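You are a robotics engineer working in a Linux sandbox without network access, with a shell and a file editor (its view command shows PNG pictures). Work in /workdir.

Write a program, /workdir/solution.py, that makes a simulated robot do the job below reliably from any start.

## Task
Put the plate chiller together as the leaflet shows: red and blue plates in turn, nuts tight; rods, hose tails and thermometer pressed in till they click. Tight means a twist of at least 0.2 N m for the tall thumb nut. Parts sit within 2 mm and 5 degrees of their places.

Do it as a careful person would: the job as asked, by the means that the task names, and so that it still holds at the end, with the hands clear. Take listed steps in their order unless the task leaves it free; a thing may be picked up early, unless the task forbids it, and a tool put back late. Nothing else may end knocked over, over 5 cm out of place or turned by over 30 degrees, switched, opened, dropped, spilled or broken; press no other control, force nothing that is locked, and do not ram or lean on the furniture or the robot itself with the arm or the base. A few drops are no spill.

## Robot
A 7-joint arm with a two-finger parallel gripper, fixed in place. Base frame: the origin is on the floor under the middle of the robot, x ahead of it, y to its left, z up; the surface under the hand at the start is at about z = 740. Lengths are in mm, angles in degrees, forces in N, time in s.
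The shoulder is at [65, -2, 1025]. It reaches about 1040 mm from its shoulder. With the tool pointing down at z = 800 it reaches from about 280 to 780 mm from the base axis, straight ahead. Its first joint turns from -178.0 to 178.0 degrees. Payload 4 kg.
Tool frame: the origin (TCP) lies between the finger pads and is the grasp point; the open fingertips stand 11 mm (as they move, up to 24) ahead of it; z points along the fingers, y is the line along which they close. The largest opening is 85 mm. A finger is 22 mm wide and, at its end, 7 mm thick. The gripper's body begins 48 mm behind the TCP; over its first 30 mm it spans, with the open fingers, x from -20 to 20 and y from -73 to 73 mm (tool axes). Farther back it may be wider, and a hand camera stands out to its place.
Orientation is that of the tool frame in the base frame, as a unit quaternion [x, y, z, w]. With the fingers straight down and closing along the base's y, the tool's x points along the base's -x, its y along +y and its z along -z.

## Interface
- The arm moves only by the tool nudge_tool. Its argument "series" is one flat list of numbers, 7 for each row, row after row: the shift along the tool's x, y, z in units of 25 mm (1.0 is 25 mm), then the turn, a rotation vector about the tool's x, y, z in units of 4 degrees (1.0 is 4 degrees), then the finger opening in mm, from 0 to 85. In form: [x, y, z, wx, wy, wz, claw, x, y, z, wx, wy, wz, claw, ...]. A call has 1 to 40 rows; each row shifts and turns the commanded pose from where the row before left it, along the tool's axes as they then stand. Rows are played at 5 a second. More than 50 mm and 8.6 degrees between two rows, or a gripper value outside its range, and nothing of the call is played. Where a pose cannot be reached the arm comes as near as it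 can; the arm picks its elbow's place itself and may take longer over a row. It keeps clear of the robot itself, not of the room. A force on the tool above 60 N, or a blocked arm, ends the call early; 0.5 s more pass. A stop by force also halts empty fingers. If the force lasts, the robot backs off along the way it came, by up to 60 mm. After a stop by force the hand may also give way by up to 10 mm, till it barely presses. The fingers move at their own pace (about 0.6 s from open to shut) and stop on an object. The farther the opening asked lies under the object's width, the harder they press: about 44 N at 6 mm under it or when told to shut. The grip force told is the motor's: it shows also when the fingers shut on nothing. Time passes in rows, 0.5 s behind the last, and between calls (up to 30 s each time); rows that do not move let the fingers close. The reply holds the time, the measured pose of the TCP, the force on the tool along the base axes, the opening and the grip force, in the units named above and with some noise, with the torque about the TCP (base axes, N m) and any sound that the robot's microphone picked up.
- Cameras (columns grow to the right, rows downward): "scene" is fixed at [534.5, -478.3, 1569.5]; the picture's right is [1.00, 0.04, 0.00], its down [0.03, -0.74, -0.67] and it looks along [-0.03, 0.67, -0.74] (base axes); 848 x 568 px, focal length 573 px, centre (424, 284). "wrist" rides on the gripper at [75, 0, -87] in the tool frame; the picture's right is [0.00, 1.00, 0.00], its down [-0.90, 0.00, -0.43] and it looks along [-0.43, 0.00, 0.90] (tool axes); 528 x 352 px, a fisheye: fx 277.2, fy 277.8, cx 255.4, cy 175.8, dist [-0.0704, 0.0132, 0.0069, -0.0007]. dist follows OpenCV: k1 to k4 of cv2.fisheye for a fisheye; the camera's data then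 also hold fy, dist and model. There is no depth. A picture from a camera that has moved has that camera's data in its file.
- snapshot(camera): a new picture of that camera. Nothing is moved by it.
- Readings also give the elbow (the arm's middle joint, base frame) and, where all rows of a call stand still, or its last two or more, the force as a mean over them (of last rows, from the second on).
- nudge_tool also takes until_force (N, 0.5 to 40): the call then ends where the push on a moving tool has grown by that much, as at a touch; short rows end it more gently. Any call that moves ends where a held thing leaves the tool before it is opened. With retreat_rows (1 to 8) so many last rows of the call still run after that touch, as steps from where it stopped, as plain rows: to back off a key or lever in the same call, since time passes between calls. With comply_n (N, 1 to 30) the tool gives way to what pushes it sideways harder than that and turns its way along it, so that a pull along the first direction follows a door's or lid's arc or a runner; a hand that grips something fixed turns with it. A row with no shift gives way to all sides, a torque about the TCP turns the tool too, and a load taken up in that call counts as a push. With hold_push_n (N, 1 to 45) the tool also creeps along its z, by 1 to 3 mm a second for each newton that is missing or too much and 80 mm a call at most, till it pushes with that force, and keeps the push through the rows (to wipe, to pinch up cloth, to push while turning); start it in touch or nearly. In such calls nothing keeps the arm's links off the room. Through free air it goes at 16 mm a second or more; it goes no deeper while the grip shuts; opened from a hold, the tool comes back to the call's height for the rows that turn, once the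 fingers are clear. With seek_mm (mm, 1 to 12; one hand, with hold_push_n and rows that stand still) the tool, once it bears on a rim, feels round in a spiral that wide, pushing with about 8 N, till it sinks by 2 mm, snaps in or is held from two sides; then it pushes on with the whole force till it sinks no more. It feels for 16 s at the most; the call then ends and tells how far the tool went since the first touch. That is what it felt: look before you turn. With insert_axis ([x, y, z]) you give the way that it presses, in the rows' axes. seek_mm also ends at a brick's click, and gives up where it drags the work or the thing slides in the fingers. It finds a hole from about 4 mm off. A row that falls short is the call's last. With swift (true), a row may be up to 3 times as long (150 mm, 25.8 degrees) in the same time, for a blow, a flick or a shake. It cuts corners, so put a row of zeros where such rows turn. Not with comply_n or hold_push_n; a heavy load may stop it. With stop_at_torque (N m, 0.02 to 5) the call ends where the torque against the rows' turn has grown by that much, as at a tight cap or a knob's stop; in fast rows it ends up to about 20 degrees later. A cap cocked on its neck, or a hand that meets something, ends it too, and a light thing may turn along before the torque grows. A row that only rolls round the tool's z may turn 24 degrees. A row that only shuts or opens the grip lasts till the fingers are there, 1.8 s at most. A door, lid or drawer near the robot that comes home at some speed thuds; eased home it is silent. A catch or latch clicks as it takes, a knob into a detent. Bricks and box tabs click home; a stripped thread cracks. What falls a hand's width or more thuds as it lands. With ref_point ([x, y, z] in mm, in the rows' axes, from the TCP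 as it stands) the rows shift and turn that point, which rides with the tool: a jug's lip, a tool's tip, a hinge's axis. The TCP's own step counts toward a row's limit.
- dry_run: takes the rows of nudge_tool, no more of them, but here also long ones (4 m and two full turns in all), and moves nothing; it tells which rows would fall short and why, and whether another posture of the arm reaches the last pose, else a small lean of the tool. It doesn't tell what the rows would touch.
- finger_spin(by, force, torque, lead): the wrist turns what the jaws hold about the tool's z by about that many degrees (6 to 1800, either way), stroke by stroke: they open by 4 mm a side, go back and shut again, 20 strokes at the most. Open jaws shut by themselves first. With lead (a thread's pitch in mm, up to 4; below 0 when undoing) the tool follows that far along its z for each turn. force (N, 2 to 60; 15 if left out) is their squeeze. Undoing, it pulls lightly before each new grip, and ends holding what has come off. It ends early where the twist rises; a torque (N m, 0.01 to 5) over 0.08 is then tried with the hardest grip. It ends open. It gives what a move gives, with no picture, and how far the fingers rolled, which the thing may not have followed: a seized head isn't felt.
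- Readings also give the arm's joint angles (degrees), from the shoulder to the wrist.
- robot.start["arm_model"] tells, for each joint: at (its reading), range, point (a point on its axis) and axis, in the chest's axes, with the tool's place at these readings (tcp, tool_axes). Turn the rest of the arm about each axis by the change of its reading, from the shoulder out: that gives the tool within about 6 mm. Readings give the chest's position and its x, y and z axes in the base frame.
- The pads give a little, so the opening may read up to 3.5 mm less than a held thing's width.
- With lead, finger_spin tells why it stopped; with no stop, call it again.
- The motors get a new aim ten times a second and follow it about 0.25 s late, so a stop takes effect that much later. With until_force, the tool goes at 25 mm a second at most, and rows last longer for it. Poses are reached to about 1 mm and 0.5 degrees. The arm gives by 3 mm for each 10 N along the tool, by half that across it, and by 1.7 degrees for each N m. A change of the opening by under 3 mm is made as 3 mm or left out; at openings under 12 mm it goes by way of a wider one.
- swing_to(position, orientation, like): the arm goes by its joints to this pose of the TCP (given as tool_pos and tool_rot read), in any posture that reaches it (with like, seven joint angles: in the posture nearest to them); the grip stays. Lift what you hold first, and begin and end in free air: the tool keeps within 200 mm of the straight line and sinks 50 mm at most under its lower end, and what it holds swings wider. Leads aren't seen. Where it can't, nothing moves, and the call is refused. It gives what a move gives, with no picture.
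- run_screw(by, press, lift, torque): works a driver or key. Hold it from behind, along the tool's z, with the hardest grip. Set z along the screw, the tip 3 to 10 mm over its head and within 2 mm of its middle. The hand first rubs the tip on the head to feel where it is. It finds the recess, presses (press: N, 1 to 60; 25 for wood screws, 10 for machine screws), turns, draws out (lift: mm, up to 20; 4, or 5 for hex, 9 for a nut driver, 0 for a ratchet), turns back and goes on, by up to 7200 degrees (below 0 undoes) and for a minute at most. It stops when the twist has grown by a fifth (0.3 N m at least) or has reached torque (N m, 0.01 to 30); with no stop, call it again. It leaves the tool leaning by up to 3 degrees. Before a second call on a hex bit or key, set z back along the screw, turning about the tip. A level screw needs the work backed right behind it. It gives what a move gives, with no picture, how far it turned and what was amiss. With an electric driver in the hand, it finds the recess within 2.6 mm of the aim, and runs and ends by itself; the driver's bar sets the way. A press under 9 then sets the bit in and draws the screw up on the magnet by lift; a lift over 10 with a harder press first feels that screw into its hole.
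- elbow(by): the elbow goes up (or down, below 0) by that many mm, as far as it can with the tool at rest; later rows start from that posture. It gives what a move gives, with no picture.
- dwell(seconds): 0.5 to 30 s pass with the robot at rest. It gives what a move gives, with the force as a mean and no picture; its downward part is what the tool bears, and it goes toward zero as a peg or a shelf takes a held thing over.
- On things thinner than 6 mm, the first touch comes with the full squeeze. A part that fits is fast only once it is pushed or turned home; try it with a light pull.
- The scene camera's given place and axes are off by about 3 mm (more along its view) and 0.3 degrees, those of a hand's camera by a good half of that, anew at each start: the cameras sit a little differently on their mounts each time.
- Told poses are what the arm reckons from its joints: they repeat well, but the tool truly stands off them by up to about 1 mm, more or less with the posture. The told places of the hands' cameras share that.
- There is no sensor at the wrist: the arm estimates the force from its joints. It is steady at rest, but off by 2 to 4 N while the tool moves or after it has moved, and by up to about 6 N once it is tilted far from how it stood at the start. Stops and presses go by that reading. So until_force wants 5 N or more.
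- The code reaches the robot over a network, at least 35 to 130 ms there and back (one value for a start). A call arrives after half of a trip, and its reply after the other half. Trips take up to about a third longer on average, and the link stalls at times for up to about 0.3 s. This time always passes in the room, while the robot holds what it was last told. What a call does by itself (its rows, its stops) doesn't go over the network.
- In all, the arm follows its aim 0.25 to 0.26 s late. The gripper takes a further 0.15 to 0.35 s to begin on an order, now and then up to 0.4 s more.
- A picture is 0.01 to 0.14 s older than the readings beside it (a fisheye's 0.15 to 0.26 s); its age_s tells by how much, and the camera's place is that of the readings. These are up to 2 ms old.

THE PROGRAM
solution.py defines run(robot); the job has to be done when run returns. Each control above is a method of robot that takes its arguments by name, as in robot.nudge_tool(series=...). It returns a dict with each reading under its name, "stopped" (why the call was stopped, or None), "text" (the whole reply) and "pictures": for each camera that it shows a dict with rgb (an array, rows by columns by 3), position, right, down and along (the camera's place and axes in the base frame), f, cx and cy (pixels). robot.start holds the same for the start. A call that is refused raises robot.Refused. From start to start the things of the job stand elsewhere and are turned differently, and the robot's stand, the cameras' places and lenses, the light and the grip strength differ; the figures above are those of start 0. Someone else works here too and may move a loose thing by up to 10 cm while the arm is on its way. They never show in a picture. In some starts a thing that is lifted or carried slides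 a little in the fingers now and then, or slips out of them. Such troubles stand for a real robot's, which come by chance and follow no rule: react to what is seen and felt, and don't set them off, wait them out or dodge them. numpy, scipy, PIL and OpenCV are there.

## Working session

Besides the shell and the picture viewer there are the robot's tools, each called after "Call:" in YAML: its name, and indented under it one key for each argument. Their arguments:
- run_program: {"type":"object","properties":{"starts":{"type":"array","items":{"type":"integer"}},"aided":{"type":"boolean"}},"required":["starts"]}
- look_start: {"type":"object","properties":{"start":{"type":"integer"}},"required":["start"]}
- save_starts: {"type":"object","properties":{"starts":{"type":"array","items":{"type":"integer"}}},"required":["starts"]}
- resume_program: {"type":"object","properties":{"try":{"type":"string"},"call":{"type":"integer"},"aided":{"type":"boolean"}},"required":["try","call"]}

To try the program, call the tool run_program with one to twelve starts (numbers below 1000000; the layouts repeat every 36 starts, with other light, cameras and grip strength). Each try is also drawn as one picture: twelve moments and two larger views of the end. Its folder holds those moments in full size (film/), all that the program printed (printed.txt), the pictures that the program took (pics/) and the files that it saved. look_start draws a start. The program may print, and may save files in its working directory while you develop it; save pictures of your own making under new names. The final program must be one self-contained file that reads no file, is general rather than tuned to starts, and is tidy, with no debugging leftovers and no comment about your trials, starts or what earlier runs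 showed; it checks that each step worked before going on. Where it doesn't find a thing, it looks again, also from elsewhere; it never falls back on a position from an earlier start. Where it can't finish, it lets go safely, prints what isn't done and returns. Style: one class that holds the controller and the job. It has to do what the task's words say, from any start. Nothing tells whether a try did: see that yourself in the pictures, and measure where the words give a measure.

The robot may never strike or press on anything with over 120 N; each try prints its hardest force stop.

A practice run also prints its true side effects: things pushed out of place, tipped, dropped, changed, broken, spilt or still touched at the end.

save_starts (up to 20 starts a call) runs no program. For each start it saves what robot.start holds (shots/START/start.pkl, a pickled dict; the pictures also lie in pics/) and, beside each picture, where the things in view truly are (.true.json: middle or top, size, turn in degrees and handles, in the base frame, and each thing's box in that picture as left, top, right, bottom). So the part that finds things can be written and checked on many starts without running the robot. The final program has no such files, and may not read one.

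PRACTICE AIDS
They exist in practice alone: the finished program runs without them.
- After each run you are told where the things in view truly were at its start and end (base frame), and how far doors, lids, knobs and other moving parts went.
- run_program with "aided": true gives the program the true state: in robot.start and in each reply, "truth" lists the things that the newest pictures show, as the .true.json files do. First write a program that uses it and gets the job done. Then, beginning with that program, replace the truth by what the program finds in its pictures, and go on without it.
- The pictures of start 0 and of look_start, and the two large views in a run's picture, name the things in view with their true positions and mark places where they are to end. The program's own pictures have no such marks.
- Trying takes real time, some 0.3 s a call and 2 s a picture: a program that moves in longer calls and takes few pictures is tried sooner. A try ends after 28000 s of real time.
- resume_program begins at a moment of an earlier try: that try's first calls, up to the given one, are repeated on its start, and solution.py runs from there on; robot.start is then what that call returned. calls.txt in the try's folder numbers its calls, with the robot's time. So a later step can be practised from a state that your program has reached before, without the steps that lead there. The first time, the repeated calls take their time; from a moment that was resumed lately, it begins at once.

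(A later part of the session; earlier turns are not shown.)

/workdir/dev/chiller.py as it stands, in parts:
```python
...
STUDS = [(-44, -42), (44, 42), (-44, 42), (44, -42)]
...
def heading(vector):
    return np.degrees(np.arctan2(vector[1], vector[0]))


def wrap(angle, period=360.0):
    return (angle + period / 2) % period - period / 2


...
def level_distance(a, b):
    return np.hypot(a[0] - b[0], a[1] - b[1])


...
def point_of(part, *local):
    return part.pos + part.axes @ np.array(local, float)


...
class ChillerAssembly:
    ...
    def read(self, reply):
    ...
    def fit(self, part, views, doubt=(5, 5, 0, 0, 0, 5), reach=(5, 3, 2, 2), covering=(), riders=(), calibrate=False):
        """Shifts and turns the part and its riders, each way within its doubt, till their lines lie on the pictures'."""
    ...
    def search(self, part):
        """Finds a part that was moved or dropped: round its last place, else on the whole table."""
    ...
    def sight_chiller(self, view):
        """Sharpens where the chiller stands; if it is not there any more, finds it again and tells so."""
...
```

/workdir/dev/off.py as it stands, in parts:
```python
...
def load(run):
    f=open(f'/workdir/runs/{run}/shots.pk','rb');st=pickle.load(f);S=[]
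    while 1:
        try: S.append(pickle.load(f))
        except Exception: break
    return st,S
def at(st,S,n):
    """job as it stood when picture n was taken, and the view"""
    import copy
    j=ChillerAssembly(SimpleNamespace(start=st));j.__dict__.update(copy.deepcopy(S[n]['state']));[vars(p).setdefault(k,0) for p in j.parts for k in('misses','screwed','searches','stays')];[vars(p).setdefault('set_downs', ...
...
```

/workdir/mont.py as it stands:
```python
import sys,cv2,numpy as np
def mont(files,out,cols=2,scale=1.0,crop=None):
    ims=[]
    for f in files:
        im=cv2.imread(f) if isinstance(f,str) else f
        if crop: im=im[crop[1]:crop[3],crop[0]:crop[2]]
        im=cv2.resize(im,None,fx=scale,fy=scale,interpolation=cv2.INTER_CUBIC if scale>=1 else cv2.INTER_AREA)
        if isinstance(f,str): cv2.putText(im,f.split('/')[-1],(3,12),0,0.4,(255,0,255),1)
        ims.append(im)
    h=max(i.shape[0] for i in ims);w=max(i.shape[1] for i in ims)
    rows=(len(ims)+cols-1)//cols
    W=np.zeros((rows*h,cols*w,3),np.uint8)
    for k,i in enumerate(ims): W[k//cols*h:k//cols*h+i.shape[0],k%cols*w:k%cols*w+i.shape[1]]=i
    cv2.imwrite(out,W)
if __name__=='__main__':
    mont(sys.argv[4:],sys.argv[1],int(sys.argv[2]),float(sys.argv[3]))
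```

View /workdir/v/a.png

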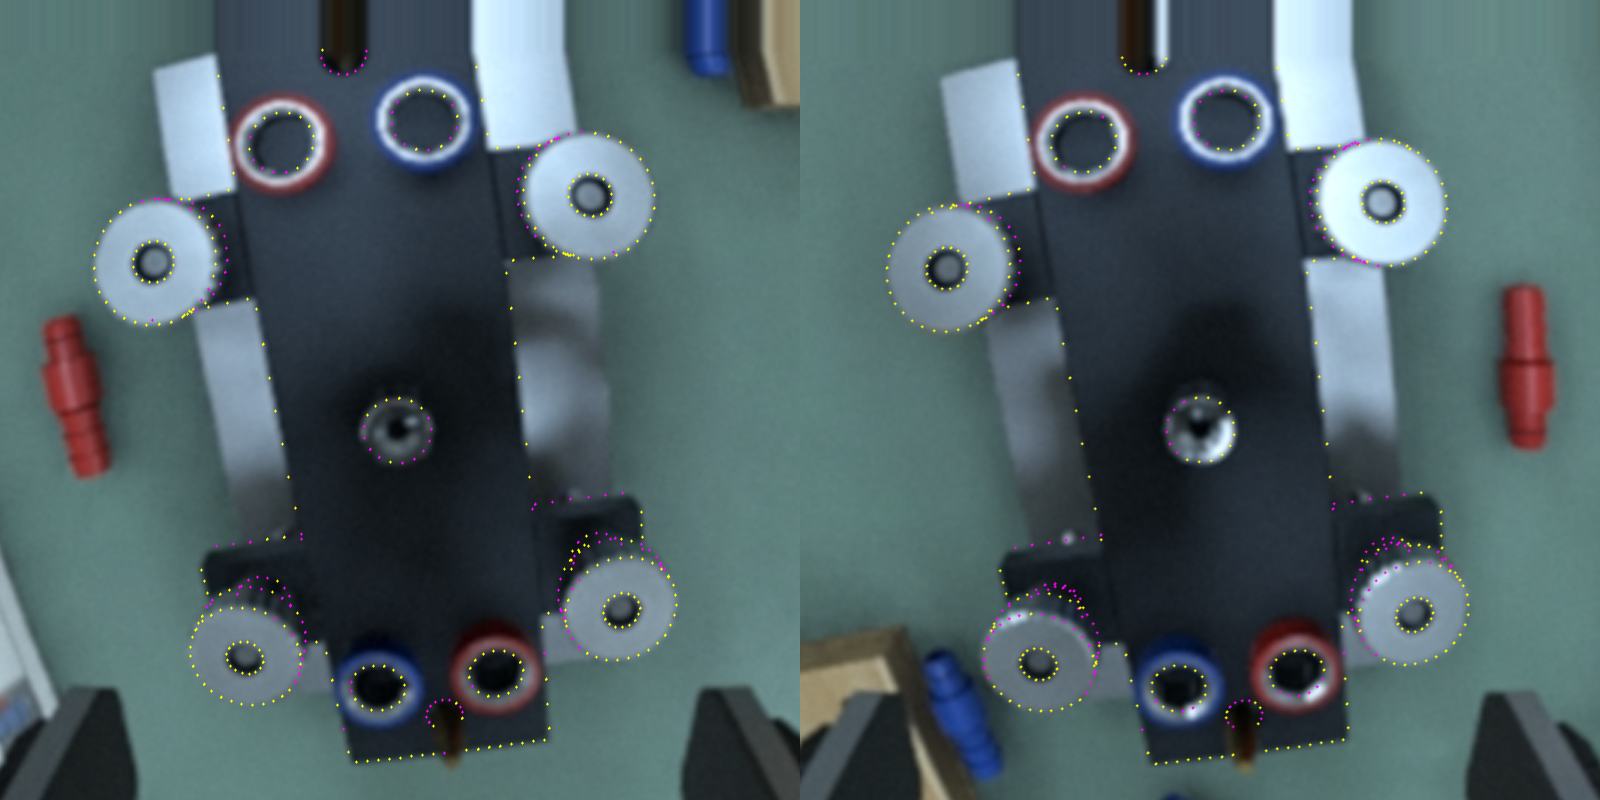

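```bash
cd /workdir/dev; cat > _m2.py <<'E'
"""time course of the pressure plate's offset through the nut phase (logged runs)"""
from off import *
from copy import copy
import sys,re
for run in sys.argv[1:]:
    st,S=load(run);L=open(f'/workdir/runs/{run}/log.txt').read().split('\n')
    ev=[];last=None
    for l in L:
        m=re.search(r'confirm: #(\d+) True base',l)
        if m: last=int(m.group(1))
        if 'twist' in l and '/' in l and last is not None: tw=l
        m=re.search(r'tighten: (\w+) (\d+)',l)
        if m: ev.append((last,m.group(1),m.group(2),tw))
    print(run)
    for n,ok,sc,tw in ev:
        j,v=at(st,S,n);base=j.base;nuts=[p for p in j.parts if p.kind=='nut'];cov=j.cover
        j.sight_chiller(v)
        for _ in range(2):
            j.fit(base,[v],(3,3,0,0,0,2),(3,2,2));j.fit(cov,[v],(3,3,0,0,0,2),(3,2,2))
        k=int(np.argmin([level_distance(j.pos,point_of(base,*s,0)) for s in STUDS]))
        d=(cov.pos-base.pos)@base.axes
        vals=re.findall(r'(-?[\d.]+)/',tw)
        print('  before nut',k,'d (%5.2f %5.2f) yaw %5.2f'%(d[0],d[1],wrap(heading(cov.axes[:,0])-heading(base.axes[:,0]),180)),'m %.2f %.2f'%(base.match,cov.match),'->',ok,sc,' '.join(vals))
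E
python3 _m2.py 022_start133 022_start126 022_start130 019_start111
```

```text
022_start133
  before nut 0 d (-0.09 -0.89) yaw  0.18 m 0.74 0.56 -> False 1728 0.09 0.10 0.04 0.13 -0.01 -0.16 0.06 0.12 0.10
  before nut 1 d (-0.76 -1.27) yaw -0.09 m 0.68 0.65 -> False 1728 0.05 0.08 -0.01 0.01 0.04 -0.01 -0.03 0.06 0.05
  before nut 2 d (-0.29 -1.01) yaw  0.13 m 0.68 0.58 -> False 1728 0.00 0.04 0.07 -0.03 -0.07 -0.08 0.06 0.04 0.04
  before nut 3 d ( 0.10 -0.72) yaw  0.18 m 0.57 0.61 -> False 1728 0.09 0.04 -0.04 -0.04 0.02 0.08 0.08 0.11 -0.07
  before nut 0 d (-0.09 -0.55) yaw  0.17 m 0.63 0.60 -> False 1944 0.07 0.03 0.15 -0.04 -0.14 0.05 0.15 0.27 0.41
  before nut 1 d (-0.11 -1.22) yaw -0.05 m 0.71 0.61 -> True 1944 -0.02 -0.08 0.03 0.03 0.14 0.34 0.32 0.65
  before nut 2 d ( 1.12 -1.41) yaw -0.07 m 0.65 0.59 -> True 1944 0.06 0.04 0.01 0.12 -0.01 0.17 0.13 0.47 0.38
  before nut 3 d ( 0.96 -1.01) yaw  0.06 m 0.61 0.60 -> True 1944 0.05 0.00 0.02 -0.01 0.07 0.08 0.37 0.62
  before nut 0 d ( 0.92 -0.78) yaw  0.08 m 0.63 0.61 -> True 2160 0.34 0.59
  before nut 0 d (-0.07 -1.37) yaw -0.01 m 0.56 0.55 -> True 2376 0.37 0.82
  before nut 1 d ( 0.29 -1.29) yaw -0.27 m 0.64 0.63 -> True 2160 0.60 0.23
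  before nut 2 d ( 1.06 -1.41) yaw -0.11 m 0.62 0.65 -> True 2160 -0.13 0.40 0.68
  before nut 3 d ( 0.21 -0.67) yaw -0.08 m 0.64 0.61 -> True 2160 0.68 -0.07 0.25
  before nut 0 d (-0.14 -0.72) yaw -0.20 m 0.53 0.57 -> True 2592 0.31 0.82 0.07 0.42
  before nut 1 d ( 0.24 -1.40) yaw -0.15 m 0.66 0.64 -> True 2376 -0.01 0.12 0.56
  before nut 2 d ( 1.01 -1.46) yaw  0.09 m 0.62 0.61 -> True 2376 -0.12 0.18 0.67
  before nut 3 d ( 0.12 -0.66) yaw -0.05 m 0.65 0.62 -> True 2376 0.68 -0.04 0.27
022_start126
  before nut 0 d ( 0.64  0.13) yaw  0.00 m 0.76 0.63 -> False 1728 0.00 -0.05 0.10 -0.13 0.04 0.02 0.00 -0.08 -0.11
  before nut 1 d (-0.11 -0.32) yaw -0.14 m 0.63 0.63 -> False 1728 -0.08 0.01 0.08 0.02 0.06 -0.07 -0.14 0.04 -0.10
  before nut 2 d ( 0.63 -0.30) yaw  0.05 m 0.64 0.58 -> False 1728 -0.17 -0.02 -0.05 -0.08 -0.07 0.00 0.10 -0.03 0.01
  before nut 3 d (-0.58  0.24) yaw -0.04 m 0.53 0.57 -> False 1728 -0.03 -0.02 0.06 0.08 -0.08 0.00 0.08 0.07 0.05
  before nut 0 d ( 0.44  0.45) yaw  0.06 m 0.65 0.62 -> False 1944 -0.11 0.06 -0.01 0.03 -0.08 0.01 0.07 0.08 0.36
  before nut 1 d ( 0.79 -0.51) yaw  0.08 m 0.69 0.61 -> True 1944 -0.01 0.03 0.11 -0.11 0.16 0.24 0.40 0.44
  before nut 2 d ( 1.61 -0.51) yaw  0.06 m 0.56 0.62 -> True 1944 -0.01 -0.01 -0.02 -0.07 -0.10 0.06 0.16 0.44 0.23
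  before nut 3 d ( 0.59 -0.23) yaw  0.07 m 0.55 0.60 -> False 1944 -0.08 -0.15 -0.01 -0.02 0.00 0.09 -0.10 0.24 0.47
  before nut 0 d ( 1.61  0.04) yaw -0.01 m 0.68 0.71 -> True 2160 -0.25 0.25 0.66
  before nut 3 d ( 0.86  0.23) yaw -0.05 m 0.58 0.62 -> True 2160 -0.01 0.25 0.47
  before nut 0 d ( 1.64 -0.36) yaw -0.13 m 0.61 0.60 -> True 2376 0.12 0.27 0.10 0.14
  before nut 1 d ( 0.67 -0.46) yaw -0.25 m 0.70 0.65 -> True 2160 0.36 -0.13 0.29
  before nut 2 d ( 1.67 -0.62) yaw  0.04 m 0.55 0.67 -> True 2160 0.12 -0.05 0.35
  before nut 3 d ( 0.86  0.14) yaw -0.10 m 0.62 0.60 -> True 2376 0.08 0.32 0.01 0.21
  before nut 0 d ( 0.51 -0.06) yaw -0.20 m 0.54 0.59 -> True 2592 0.20 0.43 -0.17 0.23
  before nut 1 d ( 0.71 -0.54) yaw -0.26 m 0.75 0.66 -> True 2376 0.44 -0.01
  before nut 2 d ( 1.69 -0.78) yaw -0.21 m 0.63 0.66 -> True 2376 -0.01 0.23 0.41
  before nut 3 d ( 0.80  0.07) yaw -0.05 m 0.61 0.61 -> True 2592 -0.01 0.07 0.42
022_start130
  before nut 0 d (-0.20  1.02) yaw  0.06 m 0.67 0.61 -> False 1728 -0.19 -0.01 -0.15 -0.02 -0.16 -0.08 0.05 -0.04 -0.02
  before nut 1 d (-0.54  0.50) yaw  0.17 m 0.69 0.63 -> False 1728 -0.20 -0.10 -0.03 -0.01 0.03 -0.08 -0.14 -0.16 -0.14
  before nut 2 d (-0.24  0.47) yaw  0.24 m 0.64 0.64 -> False 1728 -0.13 -0.06 -0.02 -0.07 -0.15 0.02 -0.09 -0.07 -0.02
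  before nut 3 d (-0.78  0.21) yaw  0.25 m 0.61 0.61 -> False 1728 -0.06 -0.14 -0.07 0.02 -0.19 -0.06 -0.09 -0.01 -0.08
  before nut 0 d (-0.30  0.64) yaw  0.61 m 0.66 0.61 -> False 1944 0.07 -0.11 0.00 0.00 -0.07 -0.02 0.04 0.12 0.00
  before nut 1 d (-0.09  0.25) yaw  0.43 m 0.68 0.63 -> True 1944 0.03 -0.02 0.02 0.04 0.16 0.33 0.49
  before nut 2 d ( 0.52 -0.06) yaw  0.30 m 0.66 0.67 -> True 1944 -0.06 -0.15 -0.06 -0.06 -0.02 0.02 0.01 0.44 0.32
  before nut 3 d (-0.16 -0.76) yaw  0.04 m 0.62 0.65 -> True 1944 0.06 -0.03 -0.05 -0.01 -0.09 -0.04 -0.05 0.30 0.58
  before nut 0 d ( 0.49  0.61) yaw  0.13 m 0.61 0.62 -> True 2160 0.29 0.39
  before nut 0 d (-0.20 -0.54) yaw  0.14 m 0.62 0.61 -> True 2376 0.47 0.07 0.12
  before nut 1 d ( 0.01  0.15) yaw  0.01 m 0.67 0.63 -> True 2160 0.34 0.26
  before nut 2 d ( 0.67  0.04) yaw  0.25 m 0.67 0.61 -> True 2160 0.42 0.28
  before nut 3 d ( 0.01  0.11) yaw -0.37 m 0.66 0.60 -> True 2160 0.06 0.29 0.50
  before nut 0 d (-0.30 -0.59) yaw  0.15 m 0.59 0.61 -> True 2592 0.22 0.08 -0.02 0.29
  before nut 1 d ( 0.09  0.13) yaw  0.05 m 0.71 0.64 -> True 2376 0.47 0.18 0.09
  before nut 2 d ( 0.48 -0.14) yaw  0.20 m 0.72 0.65 -> True 2376 0.37 -0.08
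  before nut 3 d (-0.05  0.33) yaw  0.15 m 0.73 0.59 -> True 2376 0.26 0.26
019_start111
```

```bash
cd /workdir; grep -h "check_seat: None.*pressure plate" runs/02[23]_*/log.txt runs/019_*/log.txt | awk '{for(i=4;i<=NF;i++) printf "%s ",$i; print ""}' | cut -c1-70 | head -14; grep -h "sight_cover" runs/022_*/log.txt | sed 's/.*| //' ; python3 - <<'E'
import re,glob,numpy as np
for f in sorted(glob.glob('runs/01[6-9]*/log.txt')+glob.glob('runs/022*/log.txt')):
    L=open(f).read().split('\n');first={};tw=None
    for l in L:
        if 'twist' in l and '/' in l: tw=l
        m=re.search(r'tighten: (\w+) (\d+) \[\s*(\S+)\s+(\S+)',l)
        if m and tw:
            key=(round(float(m.group(3))/25),round(float(m.group(4))/25));key=next((k for k in first if abs(k[0]-key[0])+abs(k[1]-key[1])<=1),key)
            v=[float(x) for x in re.findall(r'(-?[\d.]+)/',tw)]
            first.setdefault(key,None)
            hit=[i for i,x in enumerate(v) if x>.26]
            if hit and first[key] is None: first[key]=int(m.group(2))-216+24*(hit[0]+1)
    if first: print(f.split('/')[1],list(first.values()),end='; ')
E
```

```text
d[ 0.1 0.1 -0.2] pressure plate [559.2 353.8 788.4] y-45.5 t0.1 m0.65 
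d[-0.1 0.2 -0.3] pressure plate [472. 389.9 788.3] y-44.8 t0.2 m0.66 
d[0. 0. 0.] pressure plate [497.1 309.7 788.6] y133.9 t0.2 m0.66 
d[ 0.1 -0.1 0.2] pressure plate [ 510.3 -160.9 788.8] y89.9 t0.4 m0.72
d[-0. -0.2 0.1] pressure plate [ 508.8 -161.3 788.7] y-90.3 t0.3 m0.67
d[0.1 0.1 0.1] pressure plate [515.9 308.7 788.7] y-22.3 t0.1 m0.68 
d[-0. -0.2 -0.1] pressure plate [439.3 424.6 788.5] y135.1 t0.2 m0.64 
d[0.1 0.2 0.4] pressure plate [618.7 208.7 789. ] y-132.2 t0.3 m0.59 
d[0.1 0.1 0.2] pressure plate [522.5 277.1 788.8] y136.0 t0.1 m0.66 
d[0.1 0.1 0.2] pressure plate [508.5 284.2 788.8] y135.3 t0.4 m0.66 
d[-0.1 0.1 -0. ] pressure plate [472.5 319.1 788.6] y-44.8 t0.3 m0.65 
d[-0. 0. 0.3] pressure plate [510.4 431.4 788.9] y-30.2 t0.3 m0.68 
d[ 0. -0. 0.] pressure plate [ 281.2 -441.4 788.6] y49.8 t0.2 m0.70 
d[-0.2 0. 0. ] pressure plate [534.8 319.6 788.6] y-58.9 t0.3 m0.65 
pressure plate [558.6 354.5 788.3] y-45.5 t0.0 m0.57
pressure plate [472.  390.5 788. ] y-44.9 t0.0 m0.56
pressure plate [496.5 310.8 788.5] y133.8 t0.0 m0.61
pressure plate [ 510.8 -159.6  788. ] y89.8 t0.0 m0.61
pressure plate [ 509.2 -160.3  788.3] y-90.4 t0.0 m0.60
pressure plate [515.3 309.1 788.2] y-22.2 t0.0 m0.63
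pressure plate [439.3 425.1 788. ] y135.2 t0.0 m0.61
pressure plate [618.9 209.1 788.4] y-132.2 t0.0 m0.58
pressure plate [522.5 277.7 788.3] y135.8 t0.0 m0.58
pressure plate [507.9 284.9 788.3] y135.2 t0.0 m0.60
pressure plate [471.8 319.9 788.5] y-45.0 t0.0 m0.61
018_start47 [1920, 1824, 1872, 1920]; 018_start51 [1968, 1896, 1920, 2424, 1896]; 018_start56 [1920, 1968, 1896, 1920]; 018_start59 [1920, 1872, 1920, 1944]; 018_start65 [1944, 1944, 1896, 1920]; 018_start66 [1584, 1560, 1680, 1824]; 018_start67 [1536, 1848, 1896, 1872]; 018_start71 [1968, 1920, 1920, 1920]; 018_start78 [1656, 1848, 1632, 1584]; 018_start85 [1920, 1608, 1848, 1680]; 018_start93 [1944, 1896, 1896, 1920]; 022_start124 [2016, 1896, 1920, 1920]; 022_start125 [1920, 1896, 1920, 1920]; 022_start126 [1944, 1896, 1920, 1944]; 022_start127 [2016, 1968, 2184, 2232]; 022_start128 [1992, 1920, 1944, 1920]; 022_start129 [1656, 1848, 1896, 1920]; 022_start130 [1968, 1872, 1920, 1920]; 022_start131 [1920, 1848, 1920, 1944]; 022_start132 [1920, 1896, 1920, 1920]; 022_start133 [1920, 1872, 1920, 1896]; 022_start135 [1920, 1872, 1896, 1896]; 
```

```bash
cd /workdir; python3 - <<'E'
import cv2,numpy as np
ims=[]
for s in range(172,184):
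    im=cv2.imread(f'runs/029_start{s}/film.png')[600:1000,660:1260].copy();cv2.putText(im,str(s),(5,390),0,.8,(0,255,255),2);ims.append(im)
cv2.imwrite('v/a.png',np.vstack([np.hstack(ims[i:i+3]) for i in (0,3,6,9)]))
E
```

```text
(no output)
```

View /workdir/v/a.png

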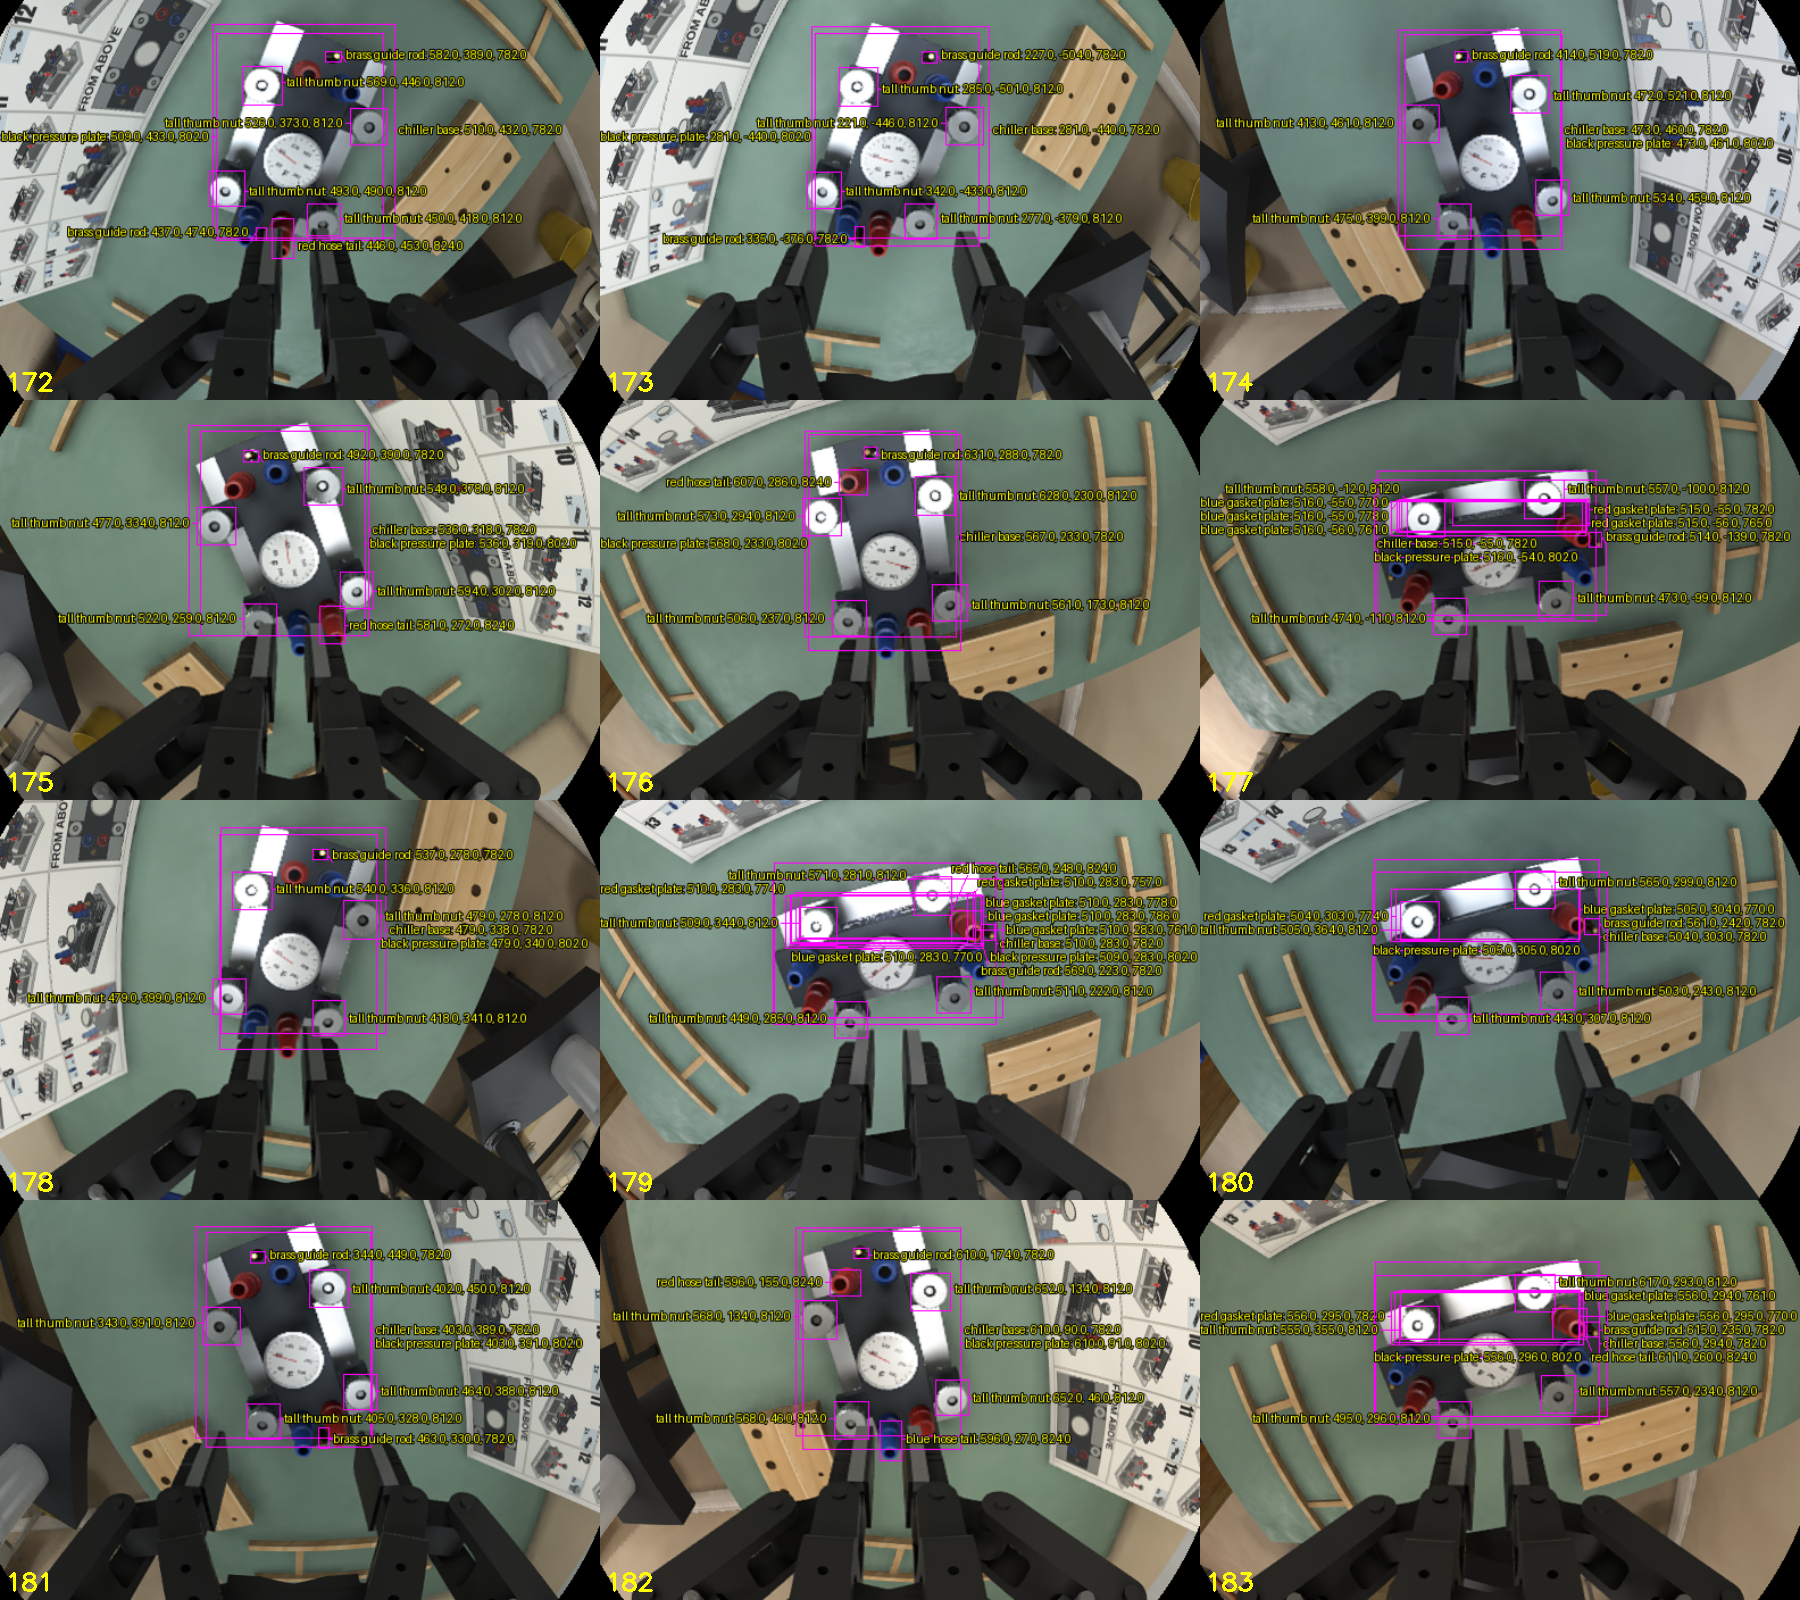

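```bash
cd /workdir; grep -h "press_home: clicked" runs/019_*/log.txt runs/022_*/log.txt | awk '{print $NF}' | sort | uniq -c; cmp solution.py runs/029_start172/solution.py && echo same
```

```text
    148 True
same
```

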